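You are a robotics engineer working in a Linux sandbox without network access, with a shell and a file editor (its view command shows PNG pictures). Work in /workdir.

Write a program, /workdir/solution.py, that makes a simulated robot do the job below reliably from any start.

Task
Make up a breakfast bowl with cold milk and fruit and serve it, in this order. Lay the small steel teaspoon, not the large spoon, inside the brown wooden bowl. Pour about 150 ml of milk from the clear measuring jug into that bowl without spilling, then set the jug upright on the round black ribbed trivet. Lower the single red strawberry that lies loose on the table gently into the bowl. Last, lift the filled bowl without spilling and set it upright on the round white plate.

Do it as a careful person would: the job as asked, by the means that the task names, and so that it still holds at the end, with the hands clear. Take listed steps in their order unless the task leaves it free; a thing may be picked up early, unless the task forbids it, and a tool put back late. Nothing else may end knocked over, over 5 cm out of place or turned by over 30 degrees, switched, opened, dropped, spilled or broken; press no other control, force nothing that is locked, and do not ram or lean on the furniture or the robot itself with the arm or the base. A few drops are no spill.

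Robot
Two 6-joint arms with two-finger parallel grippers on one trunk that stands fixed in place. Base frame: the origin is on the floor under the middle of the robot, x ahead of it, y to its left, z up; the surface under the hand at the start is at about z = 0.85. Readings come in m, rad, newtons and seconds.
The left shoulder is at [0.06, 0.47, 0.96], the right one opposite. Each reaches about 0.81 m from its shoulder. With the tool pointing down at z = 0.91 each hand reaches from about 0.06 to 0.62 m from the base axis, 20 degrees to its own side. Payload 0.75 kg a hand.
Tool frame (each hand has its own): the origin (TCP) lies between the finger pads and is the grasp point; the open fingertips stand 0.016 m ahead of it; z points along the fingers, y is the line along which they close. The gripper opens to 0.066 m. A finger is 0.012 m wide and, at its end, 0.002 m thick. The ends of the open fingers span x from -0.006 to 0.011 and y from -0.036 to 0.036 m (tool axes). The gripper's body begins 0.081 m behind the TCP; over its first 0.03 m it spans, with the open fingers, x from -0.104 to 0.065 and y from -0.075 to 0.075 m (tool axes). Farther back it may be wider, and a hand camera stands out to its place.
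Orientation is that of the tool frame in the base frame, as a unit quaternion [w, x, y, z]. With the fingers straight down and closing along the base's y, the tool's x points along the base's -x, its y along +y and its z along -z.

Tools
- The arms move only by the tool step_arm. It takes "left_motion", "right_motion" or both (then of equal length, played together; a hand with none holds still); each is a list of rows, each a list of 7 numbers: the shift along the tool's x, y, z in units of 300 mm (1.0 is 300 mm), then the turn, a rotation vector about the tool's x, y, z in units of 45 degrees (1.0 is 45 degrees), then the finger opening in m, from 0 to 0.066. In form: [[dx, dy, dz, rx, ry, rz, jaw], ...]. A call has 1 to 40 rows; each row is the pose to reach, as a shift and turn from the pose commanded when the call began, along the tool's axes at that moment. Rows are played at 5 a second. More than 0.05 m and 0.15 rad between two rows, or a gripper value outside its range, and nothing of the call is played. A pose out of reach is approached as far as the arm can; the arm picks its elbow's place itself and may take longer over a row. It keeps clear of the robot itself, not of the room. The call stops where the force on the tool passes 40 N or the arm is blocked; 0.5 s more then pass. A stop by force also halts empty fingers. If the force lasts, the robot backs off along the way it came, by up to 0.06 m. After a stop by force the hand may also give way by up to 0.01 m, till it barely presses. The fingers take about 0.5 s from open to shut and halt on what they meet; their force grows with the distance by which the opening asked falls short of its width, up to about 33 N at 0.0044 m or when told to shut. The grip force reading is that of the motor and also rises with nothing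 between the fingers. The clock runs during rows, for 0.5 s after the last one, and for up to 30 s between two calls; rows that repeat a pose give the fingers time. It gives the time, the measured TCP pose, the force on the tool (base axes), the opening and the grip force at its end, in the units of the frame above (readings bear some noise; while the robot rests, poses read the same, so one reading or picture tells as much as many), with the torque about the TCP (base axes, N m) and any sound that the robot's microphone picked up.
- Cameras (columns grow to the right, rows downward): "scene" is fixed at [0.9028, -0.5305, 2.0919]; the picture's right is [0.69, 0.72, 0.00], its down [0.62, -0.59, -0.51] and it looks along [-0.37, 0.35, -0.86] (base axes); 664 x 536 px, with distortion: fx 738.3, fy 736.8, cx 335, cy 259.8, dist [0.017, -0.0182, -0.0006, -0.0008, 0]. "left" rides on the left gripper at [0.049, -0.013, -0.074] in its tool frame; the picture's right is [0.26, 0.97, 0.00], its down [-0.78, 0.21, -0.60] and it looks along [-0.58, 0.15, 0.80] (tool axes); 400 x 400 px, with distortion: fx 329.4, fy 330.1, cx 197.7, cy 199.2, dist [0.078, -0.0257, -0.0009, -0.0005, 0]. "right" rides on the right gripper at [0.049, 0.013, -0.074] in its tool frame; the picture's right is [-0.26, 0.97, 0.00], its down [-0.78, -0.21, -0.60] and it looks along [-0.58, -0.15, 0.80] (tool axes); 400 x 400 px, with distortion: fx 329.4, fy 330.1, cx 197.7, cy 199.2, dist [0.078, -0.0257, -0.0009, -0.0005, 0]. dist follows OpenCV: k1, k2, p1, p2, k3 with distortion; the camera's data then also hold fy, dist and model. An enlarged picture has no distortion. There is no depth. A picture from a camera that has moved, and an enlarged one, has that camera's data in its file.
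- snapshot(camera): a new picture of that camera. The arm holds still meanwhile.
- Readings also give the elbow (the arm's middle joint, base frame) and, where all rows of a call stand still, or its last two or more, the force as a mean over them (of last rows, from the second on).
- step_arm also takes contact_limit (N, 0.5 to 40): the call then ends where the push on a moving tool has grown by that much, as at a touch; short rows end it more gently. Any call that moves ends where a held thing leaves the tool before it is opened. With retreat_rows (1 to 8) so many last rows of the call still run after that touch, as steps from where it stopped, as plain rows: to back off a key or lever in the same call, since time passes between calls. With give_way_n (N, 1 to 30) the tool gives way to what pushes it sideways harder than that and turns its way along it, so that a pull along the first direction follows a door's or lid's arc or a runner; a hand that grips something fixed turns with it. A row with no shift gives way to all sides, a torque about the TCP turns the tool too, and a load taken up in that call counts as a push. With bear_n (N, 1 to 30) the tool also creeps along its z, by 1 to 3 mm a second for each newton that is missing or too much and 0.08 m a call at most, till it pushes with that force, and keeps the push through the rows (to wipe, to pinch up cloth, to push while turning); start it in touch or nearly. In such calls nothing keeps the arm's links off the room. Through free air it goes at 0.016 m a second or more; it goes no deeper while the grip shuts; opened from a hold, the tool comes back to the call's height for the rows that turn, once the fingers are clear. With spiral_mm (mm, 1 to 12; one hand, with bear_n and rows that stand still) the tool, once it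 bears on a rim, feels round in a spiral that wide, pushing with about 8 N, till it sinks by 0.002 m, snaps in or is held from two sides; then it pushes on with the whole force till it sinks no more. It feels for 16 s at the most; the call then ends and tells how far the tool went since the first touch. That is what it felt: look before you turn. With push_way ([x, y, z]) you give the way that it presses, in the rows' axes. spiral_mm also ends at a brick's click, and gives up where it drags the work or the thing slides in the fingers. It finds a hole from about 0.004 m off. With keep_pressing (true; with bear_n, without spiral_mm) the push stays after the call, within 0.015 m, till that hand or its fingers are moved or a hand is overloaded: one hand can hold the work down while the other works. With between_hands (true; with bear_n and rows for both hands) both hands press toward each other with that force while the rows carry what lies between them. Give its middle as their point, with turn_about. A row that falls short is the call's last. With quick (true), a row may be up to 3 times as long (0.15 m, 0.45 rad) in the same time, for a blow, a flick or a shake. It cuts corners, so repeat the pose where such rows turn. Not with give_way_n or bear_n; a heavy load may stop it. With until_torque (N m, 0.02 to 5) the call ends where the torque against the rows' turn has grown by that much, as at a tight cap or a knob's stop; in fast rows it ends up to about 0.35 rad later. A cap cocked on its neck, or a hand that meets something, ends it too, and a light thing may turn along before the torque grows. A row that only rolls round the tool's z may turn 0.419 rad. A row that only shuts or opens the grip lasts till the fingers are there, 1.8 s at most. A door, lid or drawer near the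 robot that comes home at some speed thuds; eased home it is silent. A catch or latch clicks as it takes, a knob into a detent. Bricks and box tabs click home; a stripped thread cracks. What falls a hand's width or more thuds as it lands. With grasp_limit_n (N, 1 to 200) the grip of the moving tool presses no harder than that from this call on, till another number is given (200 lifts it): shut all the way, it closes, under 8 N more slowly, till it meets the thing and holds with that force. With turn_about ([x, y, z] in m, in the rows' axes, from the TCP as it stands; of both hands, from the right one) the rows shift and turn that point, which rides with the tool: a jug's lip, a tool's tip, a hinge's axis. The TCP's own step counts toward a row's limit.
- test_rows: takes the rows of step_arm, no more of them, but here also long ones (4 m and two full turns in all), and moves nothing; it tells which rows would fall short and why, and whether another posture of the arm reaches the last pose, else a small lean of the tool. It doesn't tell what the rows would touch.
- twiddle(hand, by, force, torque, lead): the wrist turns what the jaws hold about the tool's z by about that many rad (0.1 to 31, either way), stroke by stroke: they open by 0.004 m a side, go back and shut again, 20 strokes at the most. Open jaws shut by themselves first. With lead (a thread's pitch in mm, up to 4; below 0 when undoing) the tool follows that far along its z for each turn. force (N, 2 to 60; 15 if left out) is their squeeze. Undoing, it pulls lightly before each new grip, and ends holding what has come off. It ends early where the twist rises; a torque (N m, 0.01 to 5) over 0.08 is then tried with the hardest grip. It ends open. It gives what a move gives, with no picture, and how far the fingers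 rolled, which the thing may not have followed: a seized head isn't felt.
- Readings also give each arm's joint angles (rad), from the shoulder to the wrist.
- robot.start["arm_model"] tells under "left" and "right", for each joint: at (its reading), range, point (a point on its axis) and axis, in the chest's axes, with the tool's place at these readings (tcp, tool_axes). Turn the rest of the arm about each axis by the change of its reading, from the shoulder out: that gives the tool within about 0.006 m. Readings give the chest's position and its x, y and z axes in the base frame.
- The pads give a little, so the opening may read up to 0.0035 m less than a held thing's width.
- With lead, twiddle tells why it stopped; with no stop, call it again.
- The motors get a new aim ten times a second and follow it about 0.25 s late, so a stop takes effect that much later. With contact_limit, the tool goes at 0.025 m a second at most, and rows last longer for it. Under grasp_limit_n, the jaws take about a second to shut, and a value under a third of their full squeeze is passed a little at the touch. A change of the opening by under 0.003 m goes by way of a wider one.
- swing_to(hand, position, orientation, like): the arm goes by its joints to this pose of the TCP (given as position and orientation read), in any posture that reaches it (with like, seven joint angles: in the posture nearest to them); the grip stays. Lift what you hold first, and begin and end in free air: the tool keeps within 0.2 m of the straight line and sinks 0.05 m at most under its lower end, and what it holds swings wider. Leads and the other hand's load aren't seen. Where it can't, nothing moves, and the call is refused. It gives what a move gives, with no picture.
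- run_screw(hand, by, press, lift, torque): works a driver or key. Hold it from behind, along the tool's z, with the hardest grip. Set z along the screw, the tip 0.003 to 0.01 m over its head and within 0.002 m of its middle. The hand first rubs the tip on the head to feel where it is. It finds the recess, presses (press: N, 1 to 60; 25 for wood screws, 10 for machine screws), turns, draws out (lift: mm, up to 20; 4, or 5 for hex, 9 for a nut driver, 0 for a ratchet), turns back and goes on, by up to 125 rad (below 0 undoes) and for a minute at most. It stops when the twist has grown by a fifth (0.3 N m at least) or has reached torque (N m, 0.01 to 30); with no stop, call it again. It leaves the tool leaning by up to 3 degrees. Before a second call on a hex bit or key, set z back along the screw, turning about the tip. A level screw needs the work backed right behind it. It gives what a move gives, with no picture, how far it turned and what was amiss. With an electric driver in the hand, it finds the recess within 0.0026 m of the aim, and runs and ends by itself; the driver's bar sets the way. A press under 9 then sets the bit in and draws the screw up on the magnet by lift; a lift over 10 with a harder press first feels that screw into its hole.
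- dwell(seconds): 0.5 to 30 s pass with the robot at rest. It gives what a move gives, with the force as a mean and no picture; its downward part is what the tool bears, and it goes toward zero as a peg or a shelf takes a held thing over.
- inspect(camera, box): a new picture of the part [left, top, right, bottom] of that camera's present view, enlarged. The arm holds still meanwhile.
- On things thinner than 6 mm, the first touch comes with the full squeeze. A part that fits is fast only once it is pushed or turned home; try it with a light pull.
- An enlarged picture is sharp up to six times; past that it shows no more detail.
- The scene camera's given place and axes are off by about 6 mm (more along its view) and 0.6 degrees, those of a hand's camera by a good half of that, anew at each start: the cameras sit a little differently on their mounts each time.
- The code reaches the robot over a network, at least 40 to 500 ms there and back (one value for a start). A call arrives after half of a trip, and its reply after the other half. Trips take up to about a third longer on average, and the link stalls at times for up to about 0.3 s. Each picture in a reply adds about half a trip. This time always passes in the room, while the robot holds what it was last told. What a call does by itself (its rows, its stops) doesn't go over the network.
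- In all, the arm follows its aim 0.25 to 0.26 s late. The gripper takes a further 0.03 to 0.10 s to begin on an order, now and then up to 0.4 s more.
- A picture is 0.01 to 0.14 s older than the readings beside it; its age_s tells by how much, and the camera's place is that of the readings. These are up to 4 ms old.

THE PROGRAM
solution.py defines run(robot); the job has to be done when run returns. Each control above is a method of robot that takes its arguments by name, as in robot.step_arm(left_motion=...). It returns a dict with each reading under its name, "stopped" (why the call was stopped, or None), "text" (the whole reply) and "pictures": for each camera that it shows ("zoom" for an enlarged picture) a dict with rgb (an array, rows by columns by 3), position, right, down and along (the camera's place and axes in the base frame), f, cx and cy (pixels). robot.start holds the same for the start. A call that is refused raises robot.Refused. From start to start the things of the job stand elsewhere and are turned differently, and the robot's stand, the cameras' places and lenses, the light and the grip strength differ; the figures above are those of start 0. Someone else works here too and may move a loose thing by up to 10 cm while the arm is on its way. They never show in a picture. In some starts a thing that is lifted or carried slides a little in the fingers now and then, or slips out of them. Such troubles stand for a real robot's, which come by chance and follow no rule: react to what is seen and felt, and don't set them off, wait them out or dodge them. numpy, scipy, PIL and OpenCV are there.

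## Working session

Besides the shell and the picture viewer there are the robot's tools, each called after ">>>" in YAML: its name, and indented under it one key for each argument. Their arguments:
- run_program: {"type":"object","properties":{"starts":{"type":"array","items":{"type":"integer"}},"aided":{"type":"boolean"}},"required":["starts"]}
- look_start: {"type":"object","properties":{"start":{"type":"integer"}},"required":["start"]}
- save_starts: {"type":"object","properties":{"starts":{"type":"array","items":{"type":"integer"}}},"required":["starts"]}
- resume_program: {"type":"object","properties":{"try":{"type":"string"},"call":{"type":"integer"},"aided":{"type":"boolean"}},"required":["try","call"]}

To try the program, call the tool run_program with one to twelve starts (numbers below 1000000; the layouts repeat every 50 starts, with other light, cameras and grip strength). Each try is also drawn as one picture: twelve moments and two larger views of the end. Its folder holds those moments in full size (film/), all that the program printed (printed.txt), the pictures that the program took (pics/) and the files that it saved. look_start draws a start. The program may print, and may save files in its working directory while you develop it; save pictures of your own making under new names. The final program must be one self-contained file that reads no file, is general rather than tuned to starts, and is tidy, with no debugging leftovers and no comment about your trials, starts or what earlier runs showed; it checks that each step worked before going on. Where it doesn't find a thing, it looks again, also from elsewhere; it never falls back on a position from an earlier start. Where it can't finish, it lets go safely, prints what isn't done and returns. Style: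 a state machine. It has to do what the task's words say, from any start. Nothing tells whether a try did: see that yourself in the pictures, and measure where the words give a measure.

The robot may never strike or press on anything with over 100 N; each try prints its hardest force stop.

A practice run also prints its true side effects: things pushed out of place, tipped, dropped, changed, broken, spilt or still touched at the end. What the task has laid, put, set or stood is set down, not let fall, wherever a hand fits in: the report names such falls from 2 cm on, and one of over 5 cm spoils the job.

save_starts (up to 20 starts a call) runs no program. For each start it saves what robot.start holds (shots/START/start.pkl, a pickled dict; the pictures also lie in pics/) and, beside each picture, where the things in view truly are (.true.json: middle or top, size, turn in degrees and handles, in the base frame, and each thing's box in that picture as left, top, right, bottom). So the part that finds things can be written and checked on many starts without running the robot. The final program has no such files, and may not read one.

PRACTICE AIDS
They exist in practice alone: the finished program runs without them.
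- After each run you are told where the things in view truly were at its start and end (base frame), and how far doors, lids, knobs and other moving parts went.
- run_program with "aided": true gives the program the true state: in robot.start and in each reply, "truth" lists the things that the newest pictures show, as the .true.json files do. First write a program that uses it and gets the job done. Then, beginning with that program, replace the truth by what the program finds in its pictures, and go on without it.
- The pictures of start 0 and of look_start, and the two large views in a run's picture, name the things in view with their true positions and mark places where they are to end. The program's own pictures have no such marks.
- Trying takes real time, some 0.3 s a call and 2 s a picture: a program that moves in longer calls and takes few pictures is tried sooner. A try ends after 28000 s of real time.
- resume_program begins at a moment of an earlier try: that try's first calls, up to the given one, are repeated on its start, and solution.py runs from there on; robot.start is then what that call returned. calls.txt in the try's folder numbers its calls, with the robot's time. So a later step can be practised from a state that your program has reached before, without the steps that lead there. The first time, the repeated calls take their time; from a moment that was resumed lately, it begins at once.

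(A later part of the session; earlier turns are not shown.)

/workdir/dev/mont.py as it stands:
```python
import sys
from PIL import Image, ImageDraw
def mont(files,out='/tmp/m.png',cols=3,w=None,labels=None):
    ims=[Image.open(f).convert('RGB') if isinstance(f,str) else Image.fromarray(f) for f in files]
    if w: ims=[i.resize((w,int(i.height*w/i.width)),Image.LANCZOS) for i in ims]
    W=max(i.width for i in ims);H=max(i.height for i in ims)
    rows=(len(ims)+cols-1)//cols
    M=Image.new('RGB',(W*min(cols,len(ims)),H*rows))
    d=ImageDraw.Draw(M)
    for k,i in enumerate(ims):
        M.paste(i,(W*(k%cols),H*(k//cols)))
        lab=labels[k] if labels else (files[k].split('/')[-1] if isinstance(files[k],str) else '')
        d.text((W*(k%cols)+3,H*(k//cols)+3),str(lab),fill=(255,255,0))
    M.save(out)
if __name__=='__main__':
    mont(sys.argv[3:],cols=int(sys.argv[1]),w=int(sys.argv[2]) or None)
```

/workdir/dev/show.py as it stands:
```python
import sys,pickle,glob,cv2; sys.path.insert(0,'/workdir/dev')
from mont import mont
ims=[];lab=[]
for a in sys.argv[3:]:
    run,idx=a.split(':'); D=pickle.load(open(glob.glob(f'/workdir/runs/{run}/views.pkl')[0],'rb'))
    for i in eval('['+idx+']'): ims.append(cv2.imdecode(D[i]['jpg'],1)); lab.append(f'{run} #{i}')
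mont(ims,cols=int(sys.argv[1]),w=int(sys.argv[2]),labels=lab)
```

```bash
cd /workdir; wc -l dev/src/*; grep -v ' look ' runs/011_start5/log.txt | cut -c1-150 | awk '/milk/{printf "%s", $0; next} {print}' | sed 's/  */ /g' | head -150
```

```text
  329 dev/src/a_base.py
  260 dev/src/b_things.py
  307 dev/src/c_arm.py
  172 dev/src/d_plan.py
  375 dev/src/e_job.py
   20 dev/src/z_dev.py
 1463 total
== SURVEY 0.0 cpu 0.4957
== TAKE_SPOON 10.3 cpu 2.7417
 fit wooden bowl scene 0.6036 [0.517 0.021 0.85 ] [-0.7 -1.0 0.0 | 0.0 0.0 0.0] #6 true-est [-22 -15 1] yaw 2 tilt 0/0.0
 fit plate scene 0.4441 [ 0.486 -0.229 0.85 ] [-2.2 1.4 0.0 | 0.0 0.0 0.0] #7 true-est [-16 -18 0] yaw 150 tilt 0/0.0
 fit trivet scene 0.583 [0.692 0.298 0.85 ] [-0.1 0.0 0.0 | 0.0 0.0 0.0] #8
 fit jug scene 0.5495 [0.4 0.325 0.85 ] [2.0 2.7 0.0 | 0.0 0.0 -9.0] #9 true-est [-27 -12 -0] yaw 1 tilt 0/0.0
 fit strawberry scene 0.4943 [ 0.317 -0.233 0.85 ] [2.7 -2.7 0.0 | 0.0 0.0 112.5] #10 true-est [-23 -24 0] yaw -0 tilt 21/0.0
 fit teaspoon scene 0.6524 [0.371 0.007 0.85 ] [71.8 -34.4 0.0 | 0.0 0.0 116.9] #11 true-est [-26 -13 0] yaw 0 tilt 0/0.0
 plan 0.318 left lean 15.0 cam up -0.2588 [-1.034 0.54 1.208 0.021 1.154 0.09 ]
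 fit teaspoon hand 0.4812 [0.373 0.014 0.85 ] [1.4 7.4 0.0 | 0.0 0.0 -4.9] #12 true-est [-28 -20 0] yaw 5 tilt 0/0.0
 fit teaspoon scene 0.5799 [0.372 0.007 0.85 ] [0.4 0.0 0.0 | 0.0 0.0 0.0] #13 true-est [-27 -13 0] yaw 0 tilt 0/0.0
 at grasp [0.3 -1.0 0.3 | 0.1 -0.2 0.3] #15 true-est [-86 25 0] yaw 5 tilt 13/0.0
 width 0.0 18.5
TROUBLE the fingers did not close on the teaspoon
== TAKE_SPOON 52.7 cpu 7.0346
 fit wooden bowl scene 0.6156 [0.517 0.021 0.85 ] [0.0 0.0 0.0 | 0.0 0.0 0.0] #16 true-est [-22 -15 1] yaw 2 tilt 0/0.0
 fit teaspoon scene 0.4239 [0.328 0.06 0.85 ] [-43.5 52.5 0.0 | -0.0 -0.0 -165.5] #17 true-est [-42 -28 0] yaw 171 tilt 13/0.0
 fit teaspoon scene 0.5983 [0.312 0.046 0.85 ] [72.5 -32.6 0.0 | 0.0 0.0 124.2] #18 true-est [-26 -14 0] yaw -2 tilt 13/0.0
 plan 0.3339 left lean 15.0 cam up -0.2588 [-1.119 0.328 1.553 0.094 1.03 -0.15 ]
 fit teaspoon hand 0.4783 [0.315 0.053 0.85 ] [2.8 6.5 0.0 | 0.0 0.0 -5.1] #19 true-est [-29 -21 0] yaw 3 tilt 13/0.0
 fit teaspoon scene 0.5233 [0.32 0.048 0.85 ] [7.6 2.1 0.0 | 0.0 0.0 -7.0] #20 true-est [-34 -16 0] yaw 5 tilt 13/0.0
 at grasp [-1.0 -0.7 -2.2 | 0.2 -0.1 -0.0] #22 true-est [-34 -16 0] yaw 5 tilt 13/0.0
 width 0.0057 24.1
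 lifted #24 true-est [-28 -14 1] yaw 0 tilt 3/0.5 0.0057
== LAY_SPOON 84.3 cpu 10.6136
 fit wooden bowl scene 0.6086 [0.517 0.021 0.85 ] [0.0 0.0 0.0 | 0.0 0.0 0.0] #25 true-est [-22 -15 1] yaw 2 tilt 0/0.0
 carry 0.3583
STOP stopped in row 9 (left hand): the held thing left the tool; the commanded pose is now the measured one [] [10.8, -18.5, 1.6]
TROUBLE the teaspoon slipped out of the fingers
== LAY_SPOON 88.7 cpu 11.4265
== TAKE_SPOON 88.7 cpu 11.4266
 fit wooden bowl scene 0.6058 [0.517 0.021 0.85 ] [0.0 0.0 0.0 | 0.0 0.0 0.0] #26 true-est [-22 -15 1] yaw 2 tilt 0/0.0
 fit teaspoon scene 0.4481 [0.337 0.024 0.85 ] [17.2 -24.2 0.0 | 0.0 0.0 -6.0] #27 true-est [-33 -26 0] yaw 8 tilt 0/0.0
 fit teaspoon scene 0.6399 [0.332 0.012 0.85 ] [72.7 -34.0 0.0 | 0.0 0.0 118.6] #28 true-est [-28 -14 0] yaw 0 tilt 0/0.0
 plan 0.3269 left lean 15.0 cam up -0.2588 [-1.108 0.46 1.34 0.067 1.112 -0.032]
 fit teaspoon hand 0.32 [0.344 0.005 0.85 ] [12.7 -7.5 0.0 | 0.0 0.0 15.8] #29 true-est [-40 -7 0] yaw -15 tilt 0/0.0
 fit teaspoon scene 0.6631 [0.331 0.012 0.85 ] [-0.4 0.4 0.0 | 0.0 0.0 0.0] #30 true-est [-27 -14 0] yaw 0 tilt 0/0.0
 at grasp [1.1 -0.2 -0.7 | -0.4 -0.3 -0.0] #32 true-est [-27 -14 0] yaw 0 tilt 0/0.0
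 width 0.0057 23.9
 lifted #34 true-est [-26 -14 1] yaw 0 tilt 1/0.3 0.0057
== LAY_SPOON 124.9 cpu 14.9546
 fit wooden bowl scene 0.6184 [0.517 0.021 0.85 ] [0.0 0.0 0.0 | 0.0 0.0 0.0] #35 true-est [-22 -15 1] yaw 2 tilt 0/0.0
 carry 0.371
 fit wooden bowl hand 0.1541 [0.512 0.023 0.85 ] [-5.7 1.9 0.0 | 0.0 0.0 0.0] #36 true-est [-17 -17 1] yaw 2 tilt 0/0.0
 fit wooden bowl scene 0.5528 [0.517 0.021 0.85 ] [-0.3 0.0 0.0 | 0.0 0.0 0.0] #37 true-est [-22 -15 1] yaw 2 tilt 0/0.0
 brought #38 true-est [-22 -12 -1] yaw 1 tilt 28/27.7 0.0057
 opened [-1.9 1.3 -2.1 | 0.5 0.9 0.1] #39 true-est [-23 -13 -4] yaw 0 tilt 31/27.3
== TAKE_JUG 150.1 cpu 16.211
 fit wooden bowl scene 0.6143 [0.517 0.021 0.85 ] [0.3 0.0 0.0 | 0.0 0.0 0.0] #41 true-est [-22 -15 1] yaw 2 tilt 0/0.0
 fit trivet scene 0.574 [0.691 0.298 0.85 ] [-0.7 0.3 0.0 | 0.0 0.0 0.0] #42 true-est [-21 -10 0] yaw 154 tilt 0/0.0
 fit jug scene 0.5443 [0.4 0.325 0.85 ] [0.0 0.0 0.0 | 0.0 0.0 -1.5] #43 true-est [-27 -12 -0] yaw 3 tilt 0/0.0
 plan 0.6984 left lean 52.0 cam up -0.788 [ 0.051 0.368 1.533 -0.825 1.564 1.988]
 fit jug hand 0.0281 [0.39 0.292 0.85 ] [-10.0 -32.3 0.0 | 0.0 0.0 0.0] #44 true-est [-17 20 -0] yaw 3 tilt 0/0.0
 fit jug scene 0.5674 [0.4 0.325 0.85 ] [0.0 0.0 0.0 | 0.0 0.0 0.0] #45 true-est [-27 -12 -0] yaw 3 tilt 0/0.0
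 at grasp [-0.3 -0.2 -1.0 | -0.1 -0.0 -0.1] #47 true-est [-26 -14 -0] yaw 1 tilt 0/0.0
 width 0.0099 23.9
 lifted #49 true-est [-24 -19 -8] yaw 1 tilt 4/0.2 0.0097
== POUR 180.3 cpu 20.0904
 fit wooden bowl scene 0.6137 [0.517 0.021 0.85 ] [0.0 0.0 0.0 | 0.0 0.0 0.0] #50 true-est [-22 -15 1] yaw 2 tilt 0/0.0
 carry 0.2608
 fit wooden bowl hand 0.0 [ 0.482 -0.014 0.85 ] [-35.2 -35.2 0.0 | 0.0 0.0 0.0] #51 true-est [13 20 1] yaw 2 tilt 0/0.0
 fit wooden bowl scene 0.5974 [0.517 0.021 0.85 ] [0.0 0.0 0.0 | 0.0 0.0 0.0] #52 true-est [-22 -15 1] yaw 2 tilt 0/0.0
 brought #53 true-est [-12 -14 -10] yaw 1 tilt 6/1.3 0.0099
 milk 0.5336 0.0654 0.0222 milk 0.5113 0.1009 0.0102 pour 51.5 51.5818 ml 0 t 204.4 #56 true-est [-8 -10 -2] yaw 2 tilt 55/51.6
 milk 0.535 0.0633 0.0208 milk 0.5372 0.0949 0.0102 pour 53.0 53.0622 ml 0 t 206.6 #58 true-est [-8 -11 -1] yaw 2 tilt 56/53.1
 milk 0.5225 0.0644 0.0218 milk 0.5361 0.0943 0.0102 pour 54.5 54.3247 ml 0 t 208.9 #60 true-est [-8 -11 -1] yaw 2 tilt 58/54.3
 milk 0.5054 0.0603 0.0114 milk 0.5361 0.093 0.0104 pour 56.0 56.0664 ml 0 t 211.1 #62 true-est [-8 -11 -0] yaw 2 tilt 59/56.1
 milk 0.5098 0.0564 0.0092 milk 0.5549 0.0951 0.0102 pour 57.5 57.501 ml 0 t 213.2 #64 true-est [-8 -10 -1] yaw 2 tilt 61/57.5
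 milk 0.5093 0.0925 0.0202 milk 0.5359 0.1008 0.0104 pour 59.0 58.9895 ml 0 t 215.4 #66 true-est [-7 -10 0] yaw 2 tilt 62/59.0
 milk 0.4838 0.3468 0.0108 milk 0.536 0.5611 0.011 pour 60.5 60.4642 ml 11.7076 t 217.6 #68 true-est [-8 -11 -0] yaw 2 tilt 63/60.5
 milk 0.4966 0.4069 0.0144 milk 0.5237 0.6548 0.0134 pour 61.961 61.8911 ml 27.5787 t 219.5 #70 true-est [-7 -11 -0] yaw 2 tilt 65/61.9
 milk 0.5008 0.413 0.0172 milk 0.5131 0.6753 0.0172 pour 63.369 63.8368 ml 48.27 t 221.5 #72 true-est [-8 -11 0] yaw 2 tilt 67/63.8
 milk 0.5054 0.4458 0.02 milk 0.519 0.6775 0.0198 pour 64.7081 64.8046 ml 65.9894 t 223.4 #74 true-est [-8 -10 1] yaw 2 tilt 68/64.8
 milk 0.492 0.4718 0.0212 milk 0.5179 0.6389 0.0214 pour 65.9882 66.2939 ml 78.9115 t 225.4 #76 true-est [-7 -11 1] yaw 3 tilt 69/66.3
 milk 0.4993 0.3968 0.0234 milk 0.5278 0.5595 0.0232 pour 67.2251 67.104 ml 96.2739 t 227.3 #78 true-est [-7 -10 1] yaw 3 tilt 70/67.1
 milk 0.5069 0.3303 0.024 milk 0.53 0.5871 0.025 pour 68.3176 68.2653 ml 109.0677 t 229.2 #80 true-est [-7 -11 2] yaw 3 tilt 71/68.3
 milk 0.5055 0.4107 0.026 milk 0.5325 0.5964 0.026 pour 69.1907 69.6457 ml 122.3799 t 231.3 #82 true-est [-8 -10 2] yaw 3 tilt 73/69.6
 milk 0.4931 0.3311 0.0268 milk 0.54 0.5173 0.0274 pour 69.8356 70.0541 ml 130.2292 t 233.3 #84 true-est [-8 -10 2] yaw 3 tilt 73/70.1
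 milk 0.5014 0.357 0.0278 milk 0.5392 0.4584 0.0284 pour 70.4356 70.4811 ml 140.2755 t 235.4 #86 true-est [-8 -10 2] yaw 3 tilt 73/70.5
 milk 0.5185 0.3909 0.0284 milk 0.5342 0.5119 0.029 pour 71.0356 71.3206 ml 146.4402 t 237.4 #88 true-est [-8 -11 1] yaw 3 tilt 74/71.3
 milk 0.552 0.6209 0.0304 milk 0.5397 0.6916 0.0302 settled 167.7146
== STAND_JUG 255.3 cpu 32.2294
 fit trivet scene 0.4863 [0.693 0.298 0.85 ] [1.3 -0.7 0.0 | 0.0 0.0 0.0] #91 true-est [-23 -10 0] yaw 154 tilt 0/0.0
 carry 0.0517
 left look: no match
 fit trivet hand 0.0 [0.657 0.262 0.85 ] [-35.2 -35.2 0.0 | 0.0 0.0 0.0] #92 true-est [13 26 0] yaw 154 tilt 0/0.0
 fit trivet scene 0.5754 [0.692 0.298 0.85 ] [-0.7 0.3 0.0 | 0.0 0.0 0.0] #93 true-est [-22 -10 0] yaw 154 tilt 0/0.0
 brought #94 true-est [-10 -11 -9] yaw 3 tilt 4/0.1 0.0094
 down [1.0 -0.9 11.3 | -0.9 0.1 0.5] 0.0004 [-1.0, 1.8, 5.4]
 down [1.7 0.0 9.2 | -0.4 -0.2 0.6] 0.0013 [12.2, 0.5, 6.4]
 down [0.4 0.1 6.6 | -0.5 0.0 0.4] 0.0017 [7.9, 0.4, 6.0]
 down [0.5 0.3 5.9 | -0.3 -0.4 -0.0] 0.004 [11.7, 1.5, 9.3]
 down [0.8 0.6 5.7 | -0.1 -0.5 0.1] 0.0068 [0.4, 1.5, 7.3]
 down [0.8 0.5 5.8 | 0.0 -0.5 0.1] 0.0099 [-0.9, 3.2, 8.3]
 down #95 true-est [-12 -13 -5] yaw 2 tilt 0/0.5
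 opened [-1.5 -2.3 -11.9 | 1.0 0.9 -0.7] #96 true-est [-13 -13 -1] yaw 2 tilt 0/0.0
 fit jug scene 0.8313 [0.701 0.296 0.868] [7.2 -2.6 0.0 | 0.0 0.0 3.6] #97 true-est [-19 -11 -1] yaw -2 tilt 0/0.0
== TAKE_BERRY 290.1 cpu 33.7783
 fit wooden bowl scene 0.6064 [0.517 0.021 0.85 ] [0.0 0.0 0.0 | 0.0 0.0 0.0] #98 true-est [-22 -15 1] yaw 2 tilt 0/0.0
 fit strawberry scene 0.4885 [ 0.317 -0.232 0.85 ] [0.0 0.3 0.0 | 0.0 0.0 0.0] #99 true-est [-23 -25 0] yaw -0 tilt 21/0.0
 plan 3.2522 right lean 18.0 cam up -0.309 [ 0.532 -0.091 2.103 0.33 1.09 -1.642]
 fit strawberry hand 0.3703 [ 0.316 -0.233 0.85 ] [-0.7 -0.7 0.0 | 0.0 0.0 0.0] #100 true-est [-22 -24 0] yaw -0 tilt 21/0.0
 right look: no match
 at grasp [0.4 0.2 0.9 | -0.1 0.5 -0.1] #102 true-est [-22 -24 0] yaw -0 tilt 21/0.0
 width 0.0308 5.1
 right look: no match
 lifted #104 true-est [-22 -24 0] yaw -2 tilt 20/0.9 0.0308
== LOWER_BERRY 320.7 cpu 37.4689
 fit wooden bowl scene 0.6035 [0.517 0.021 0.85 ] [0.0 0.0 0.0 | 0.0 0.0 0.0] #105 true-est [-22 -15 1] yaw 2 tilt 0/0.0
 carry 2.9473
 fit wooden bowl hand 0.2536 [0.51 0.02 0.85] [-7.7 -0.7 0.0 | 0.0 0.0 0.0] #106 true-est [-15 -14 1] yaw 2 tilt 0/0.0
 fit wooden bowl scene 0.5703 [0.517 0.021 0.85 ] [0.0 0.0 0.0 | 0.0 0.0 0.0] #107 true-est [-22 -15 1] yaw 2 tilt 0/0.0
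 brought #108 true-est [-21 -15 -0] yaw -2 tilt 22/0.5 0.0308
 opened [0.5 0.2 1.1 | 0.2 -0.2 -0.1] #109 true-est [-19 -15 -7] yaw -2 tilt 0/0.4
== TAKE_BOWL 351.9 cpu 38.7363
 fit wooden bowl scene 0.6114 [0.515 0.019 0.85 ] [-2.0 -1.7 0.0 | 0.0 0.0 0.0] #111 true-est [-22 -15 1] yaw 2 tilt 0/0.0
 fit plate scene 0.4386 [ 0.486 -0.228 0.85 ] [-0.2 0.7 0.0 | 0.0 0.0 0.0] #112 true-est [-16 -19 0] yaw 150 tilt 0/0.0
 plan 0.2838 right lean 22.0768 cam up -0.3011 [ 1.018 0.617 0.988 -0.178 1.158 -0.259]
 fit wooden bowl hand 0.2598 [0.514 0.016 0.85 ] [-1.4 -3.6 0.0 | 0.0 0.0 0.0] #113 true-est [-21 -12 1] yaw 2 tilt 0/0.0
 fit wooden bowl scene 0.6143 [0.515 0.019 0.85 ] [0.0 0.0 0.0 | 0.0 0.0 0.0] #114 true-est [-22 -15 1] yaw 2 tilt 0/0.0
 at grasp [-0.4 -0.2 -0.0 | 0.1 -0.3 0.1] #116 true-est [-22 -15 1] yaw 2 tilt 0/0.0
 width 0.0053 24.1
 lifted #118 true-est [-23 -10 -6] yaw 5 tilt 5/0.5 0.0053
== SERVE 381.0 cpu 42.4685
 fit plate scene 0.4416 [ 0.486 -0.228 0.85 ] [0.6 -0.6 0.0 | 0.0 0.0 0.0] #119 true-est [-16 -19 0] yaw 150 tilt 0/0.0
 carry 0.221
 fit plate hand 0.153 [ 0.486 -0.23 0.85 ] [-0.4 -1.7 0.0 | 0.0 0.0 0.0] #120 true-est [-16 -17 0] yaw 150 tilt 0/0.0
 fit plate scene 0.5367 [ 0.487 -0.228 0.85 ] [0.7 0.4 0.0 | 0.0 0.0 0.0] #121 true-est [-17 -19 0] yaw 150 tilt 0/0.0
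 brought #122 true-est [-20 -14 -6] yaw 5 tilt 5/0.9 0.0053
 down [0.8 -0.5 9.1 | 0.0 0.1 -0.3] 0 [-3.0, -3.8, -0.8]
 down [0.1 -1.1 5.0 | -0.3 0.0 -0.3] 0 [1.7, 2.3, 6.0]
 down [0.8 -0.3 2.9 | -0.0 -0.5 -0.3] 0.0009 [1.0, 1.0, 6.7]
 down [0.6 0.8 -0.9 | 0.2 -0.1 0.3] 0.0 [-4.4, 0.1, 7.2]
 down [1.3 1.4 -2.0 | 0.3 -0.3 0.3] 0.0019 [-1.0, 0.4, 10.0]
 down [1.4 1.4 -3.5 | 0.3 -0.6 0.2] 0.0034 [0.8, 1.7, 12.9]
 down [1.1 1.5 -4.0 | 0.5 -0.6 0.2] 0.0059 [0.6, 6.4, 14.9]
 down [0.4 1.4 -4.8 | 0.4 -0.5 0.4] 0.0081 [-6.0, -0.4, 13.1]
 down #123 true-est [-18 -14 2] yaw 7 tilt 1/0.6
 opened [1.0 -0.0 1.0 | -0.0 -0.3 0.1] #124 true-est [-17 -14 -2] yaw 7 tilt 0/0.0
 fit wooden bowl scene 0.4674 [ 0.495 -0.22 0.859] [6.6 6.0 0.0 | 0.0 0.0 0.0] #125 true-est [-24 -20 -2] yaw 7 tilt 0/0.0
== CLEAR 416.2 cpu 43.9818
```

```bash
cd /workdir && grep -v ' look \|fit.*scene' runs/011_start2/log.txt | cut -c1-150 | sed 's/  */ /g' | head -36; ls -l --time-style=full-iso runs/011_start5/ runs/011_start2 | awk '{print $7,$9}' | tr '\n' ' '; python3 dev/show.py 6 310 011_start5:12,13,14,15,19,20,29,36,39,40,44,89,90,97,100,106,109,110,113,117,120,121,123,125
```

```text
== SURVEY 0.0 cpu 0.3752
== TAKE_SPOON 11.3 cpu 3.1829
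 plan 0.3193 left lean 15.0 cam up -0.2588 [-1.15 0.511 1.261 -0.061 1.082 0.017]
 fit teaspoon hand 0.468 [ 0.278 -0.032 0.85 ] [1.9 -5.6 0.0 | 0.0 0.0 -2.3] #13 true-est [3 -7 0] yaw 1 tilt 0/0.0
TROUBLE the arm is held up
== TAKE_SPOON 49.9 cpu 7.4525
 plan 0.3194 left lean 15.0 cam up -0.2588 [-1.148 0.502 1.283 -0.07 1.068 0.03 ]
 fit teaspoon hand 0.4851 [ 0.276 -0.029 0.85 ] [1.6 -3.1 0.0 | 0.0 0.0 -1.3] #17 true-est [5 -10 0] yaw 1 tilt 0/0.0
 at grasp [0.4 -0.8 -0.4 | -0.1 -0.2 -0.3] #20 true-est [6 -13 0] yaw 0 tilt 0/0.0
 width 0.0053 32.4
 lifted #22 true-est [6 -13 1] yaw -1 tilt 2/0.4 0.0053
== LAY_SPOON 82.0 cpu 11.0272
 carry 0.3045
 fit wooden bowl hand 0.1537 [ 0.438 -0.03 0.85 ] [-3.3 -1.4 0.0 | 0.0 0.0 0.0] #24 true-est [8 -14 1] yaw -82 tilt 0/0.0
 brought #26 true-est [5 -13 1] yaw -0 tilt 28/27.4 0.0053
 opened [-1.6 0.5 -1.7 | 0.1 0.6 -0.1] #27 true-est [4 -12 -4] yaw -1 tilt 30/27.2
== TAKE_JUG 110.2 cpu 12.4768
 plan 0.6712 left lean 52.0 cam up -0.788 [-0.199 -0.157 2.238 -1.16 0.8 1.635]
 fit jug hand 0.054 [0.35 0.156 0.85 ] [33.3 -35.2 0.0 | 0.0 0.0 0.0] #32 true-est [-27 25 -0] yaw 1 tilt 0/0.0
 at grasp [0.4 -0.7 -0.7 | 0.0 -0.2 0.1] #35 true-est [7 -11 -0] yaw -2 tilt 0/0.0
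 width 0.0097 33.0
 lifted #37 true-est [12 -18 -20] yaw -5 tilt 4/0.4 0.0097
== POUR 140.6 cpu 16.6776
 carry 0.1992
STOP stopped in row 12 (left hand): the held thing left the tool; the commanded pose is now the measured one [] [18.3, -8.0, -2.4]
TROUBLE the jug slipped out of the fingers
== POUR 146.3 cpu 17.3645
== TAKE_JUG 146.3 cpu 17.3646
 plan 1.4313 left lean 52.0 cam up -0.788 [-1.258 0.202 1.79 0.985 0.957 -1.74 ]
 fit jug hand 0.2374 [0.396 0.171 0.85 ] [-2.3 -1.4 0.0 | 0.0 0.0 0.0] #44 true-est [24 6 -0] yaw 103 tilt 0/0.0
TROUBLE the jug is no longer where it was
== TAKE_JUG 178.4 cpu 22.4078
 plan 0.6556 left lean 52.0 cam up -0.788 [-0.191 0.283 1.672 -1.046 1.07 1.642]
 fit jug hand 0.0651 [0.408 0.139 0.85 ] [9.3 -32.7 0.0 | 0.0 0.0 0.0] #49 true-est [-3 22 -0] yaw 0 tilt 0/0.0
TROUBLE the jug is no longer where it was
== TAKE_JUG 200.6 cpu 25.1613
    00:00:00.000000000 calls.txt 02:54:26.962511860 film 00:00:00.000000000 film.png 02:54:04.686521254 log.txt 02:53:47.309693332 pics 02:54:04.686521254 printed.txt 02:44:41.089525177 solution.py 02:54:04.702512860 views.pkl       00:00:00.000000000 calls.txt 03:07:51.274475740 film 00:00:00.000000000 film.png 03:07:06.966477729 log.txt 03:07:06.862683724 pics 03:07:06.966477729 printed.txt 02:44:40.018695242 solution.py 03:07:06.998477728 views.pkl 
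```

View /tmp/m.png

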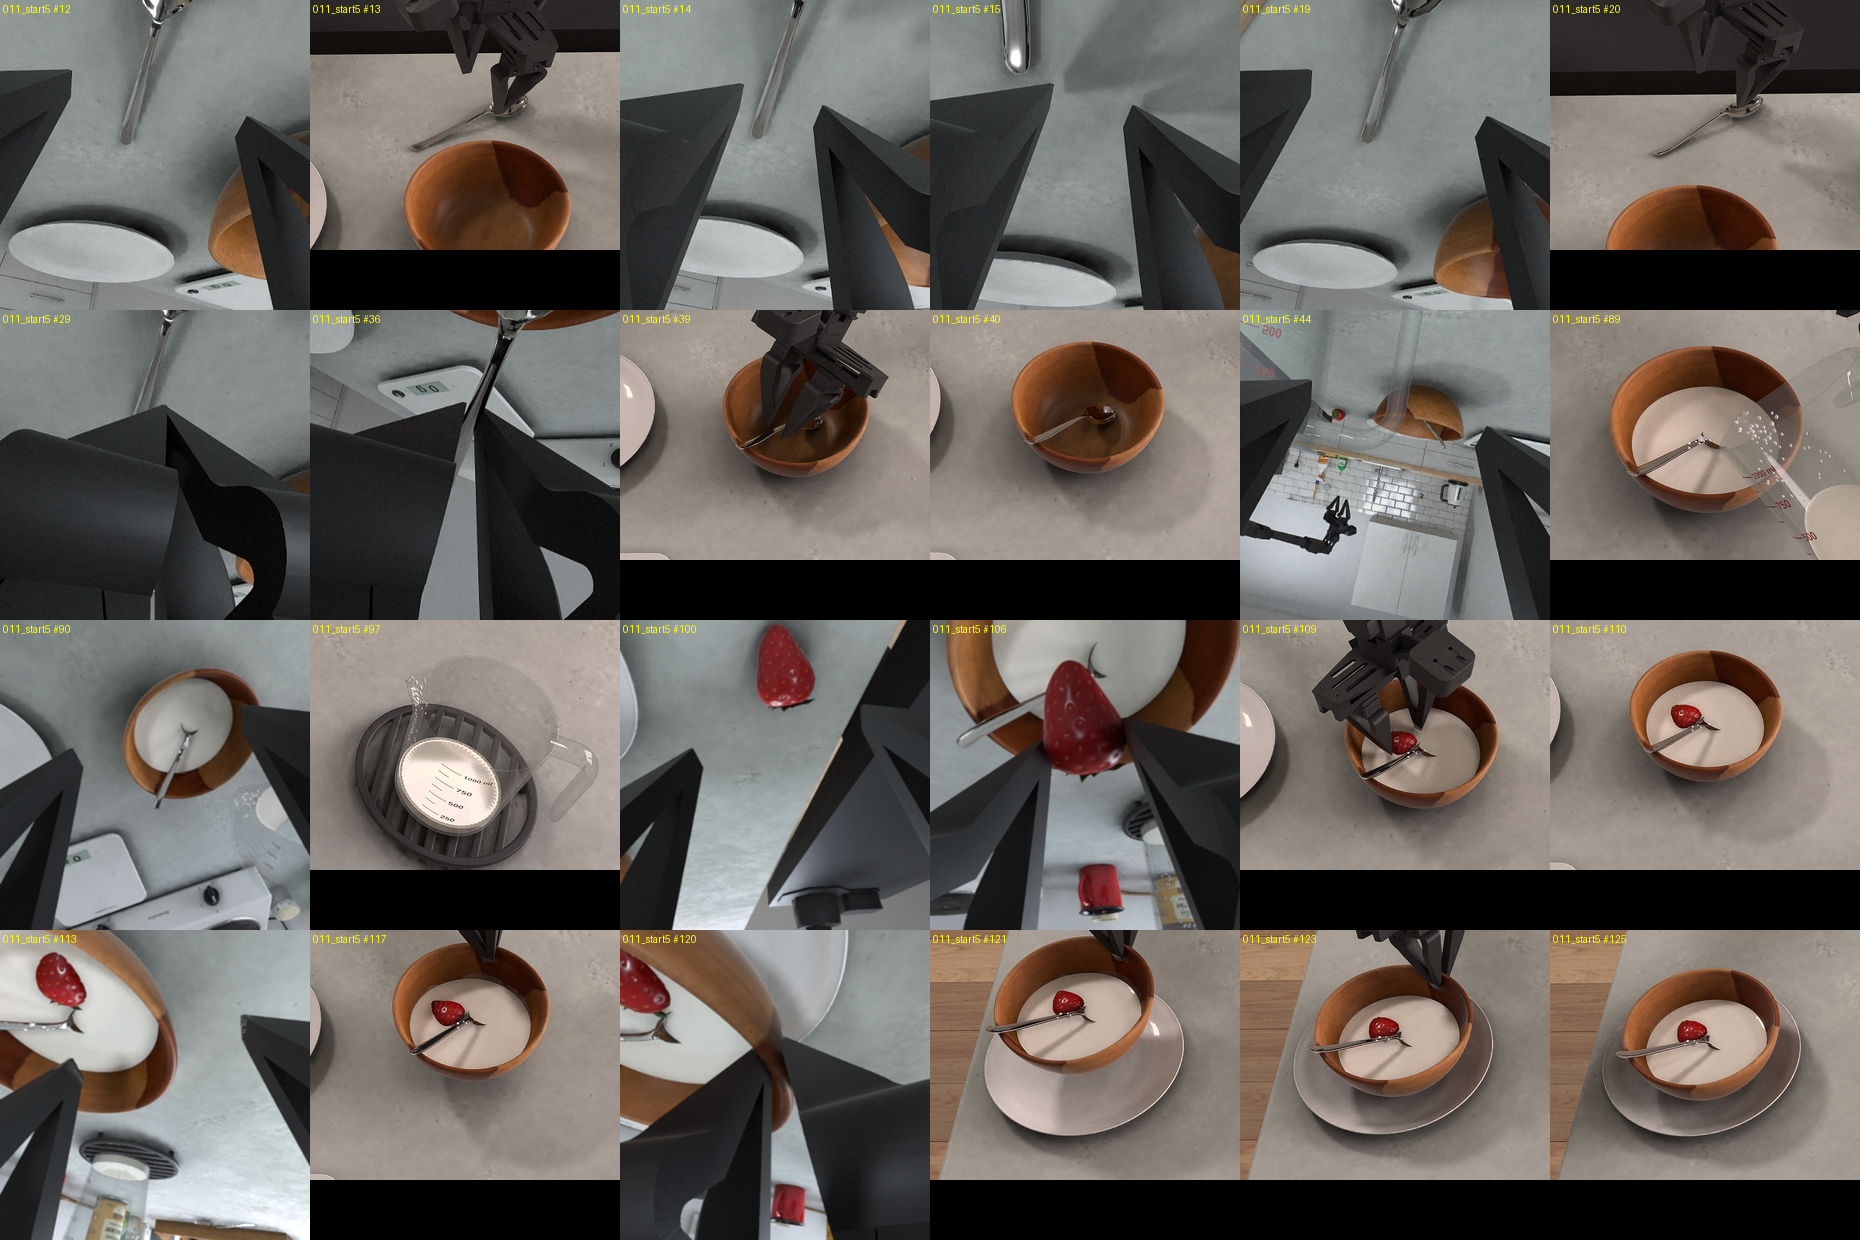

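```bash
cd /workdir && sed -n 9,22p runs/011_start2/log.txt | cut -c1-170; grep 'fit jug scene' runs/011_start2/log.txt | cut -c1-140 | head -9;  python3 dev/show.py 6 310 011_start2:13,14,15,37,38,39,40,41,44,45,49,50; sed -n 22,36p runs/011_start2/calls.txt | tr '\n' ';'
```

```text
   fit strawberry scene 0.4198 [ 0.266 -0.281  0.85 ] [0.4 -3.0 0.0 | 0.0 0.0 150.0] #10 true-est [5 -19 0] yaw 13 tilt 21/0.0
   fit teaspoon scene 0.3158 [ 0.222 -0.002  0.85 ] [97.7 -6.3 0.0 | 0.0 0.0 152.3] #11 true-est [59 -37 0] yaw -44 tilt 0/0.0
   fit teaspoon scene 0.6156 [ 0.276 -0.026  0.85 ] [60.1 -25.4 0.0 | 0.0 0.0 109.2] #12 true-est [5 -13 0] yaw -1 tilt 0/0.0
   plan 0.3193 left lean 15.0 cam up -0.2588 [-1.15   0.511  1.261 -0.061  1.082  0.017]
   left look 60 err [-1.0 15.7 -1.2 | 2.8 -2.5 -4.9] new [0.3 -2.5 2.4 | 0.2 -0.2 -0.1] sd [1.1 1.1 1.2 | 0.1 0.1 0.1]
   fit teaspoon hand 0.468 [ 0.278 -0.032  0.85 ] [1.9 -5.6 0.0 | 0.0 0.0 -2.3] #13 true-est [3 -7 0] yaw 1 tilt 0/0.0
   fit teaspoon scene 0.5836 [ 0.276 -0.026  0.85 ] [0.0 -0.4 0.0 | 0.0 0.0 0.0] #14 true-est [5 -13 0] yaw -1 tilt 0/0.0
TROUBLE the arm is held up
== TAKE_SPOON 49.9 cpu 7.4525
   fit wooden bowl scene 0.7689 [ 0.442 -0.029  0.85 ] [-0.3 0.0 0.0 | 0.0 0.0 0.0] #15 true-est [4 -15 1] yaw -82 tilt 0/0.0
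   fit teaspoon scene 0.5925 [ 0.275 -0.026  0.85 ] [-0.8 0.5 0.0 | 0.0 0.0 -0.6] #16 true-est [6 -13 0] yaw -1 tilt 0/0.0
   plan 0.3194 left lean 15.0 cam up -0.2588 [-1.148  0.502  1.283 -0.07   1.068  0.03 ]
   left look 58 err [-0.9 15.3 -1.1 | 2.7 -2.4 -4.9] new [0.2 -0.5 0.3 | -0.0 0.0 0.0] sd [1.0 1.0 1.1 | 0.1 0.1 0.1]
   fit teaspoon hand 0.4851 [ 0.276 -0.029  0.85 ] [1.6 -3.1 0.0 | 0.0 0.0 -1.3] #17 true-est [5 -10 0] yaw 1 tilt 0/0.0
   fit jug scene 0.7776 [0.316 0.191 0.85 ] [2.3 1.3 0.0 | 0.0 0.0 21.0] #9 true-est [6 -10 -0] yaw 1 tilt 0/0.0
   fit jug scene 0.7733 [0.316 0.191 0.85 ] [0.0 -0.4 0.0 | 0.0 0.0 0.0] #31 true-est [6 -10 -0] yaw 1 tilt 0/0.0
   fit jug scene 0.4607 [0.317 0.191 0.85 ] [0.7 -0.4 0.0 | 0.0 0.0 0.7] #33 true-est [6 -10 -0] yaw 0 tilt 0/0.0
   fit jug scene 0.2225 [0.303 0.219 0.85 ] [-14.3 28.9 0.0 | 0.0 0.0 0.0] #41 true-est [103 -63 -0] yaw -16 tilt 0/0.0
   fit jug scene 0.3094 [0.304 0.017 0.85 ] [7.6 0.8 0.0 | 0.0 0.0 0.0] #42 true-est [101 145 -0] yaw 6 tilt 0/0.0
   fit jug scene 0.4946 [0.399 0.172 0.85 ] [0.7 0.0 0.0 | -0.0 -0.0 -97.5] #43 true-est [22 4 -0] yaw 103 tilt 0/0.0
   fit jug scene 0.7725 [0.398 0.171 0.85 ] [-0.3 -0.7 0.0 | 0.0 0.0 103.5] #45 true-est [6 -11 -0] yaw 0 tilt 0/0.0
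   fit jug scene 0.7933 [0.398 0.171 0.85 ] [0.0 0.0 0.0 | 0.0 0.0 0.0] #48 true-est [6 -11 -0] yaw 0 tilt 0/0.0
   fit jug scene 0.3199 [0.398 0.171 0.85 ] [0.0 -0.7 0.0 | 0.0 0.0 0.0] #50 true-est [6 -10 -0] yaw 0 tilt 0/0.0
22 32.4 s step_arm;23 34.0 s step_arm;24 35.5 s step_arm;25 37.1 s step_arm;26 38.7 s step_arm;27 40.8 s step_arm;28 47.9 s step_arm;29 49.9 s step_arm;30 50.1 s snapshot;31 50.5 s inspect;32 51.3 s inspect;33 59.6 s step_arm;34 59.8 s snapshot;35 60.7 s inspect;36 62.8 s step_arm;
```

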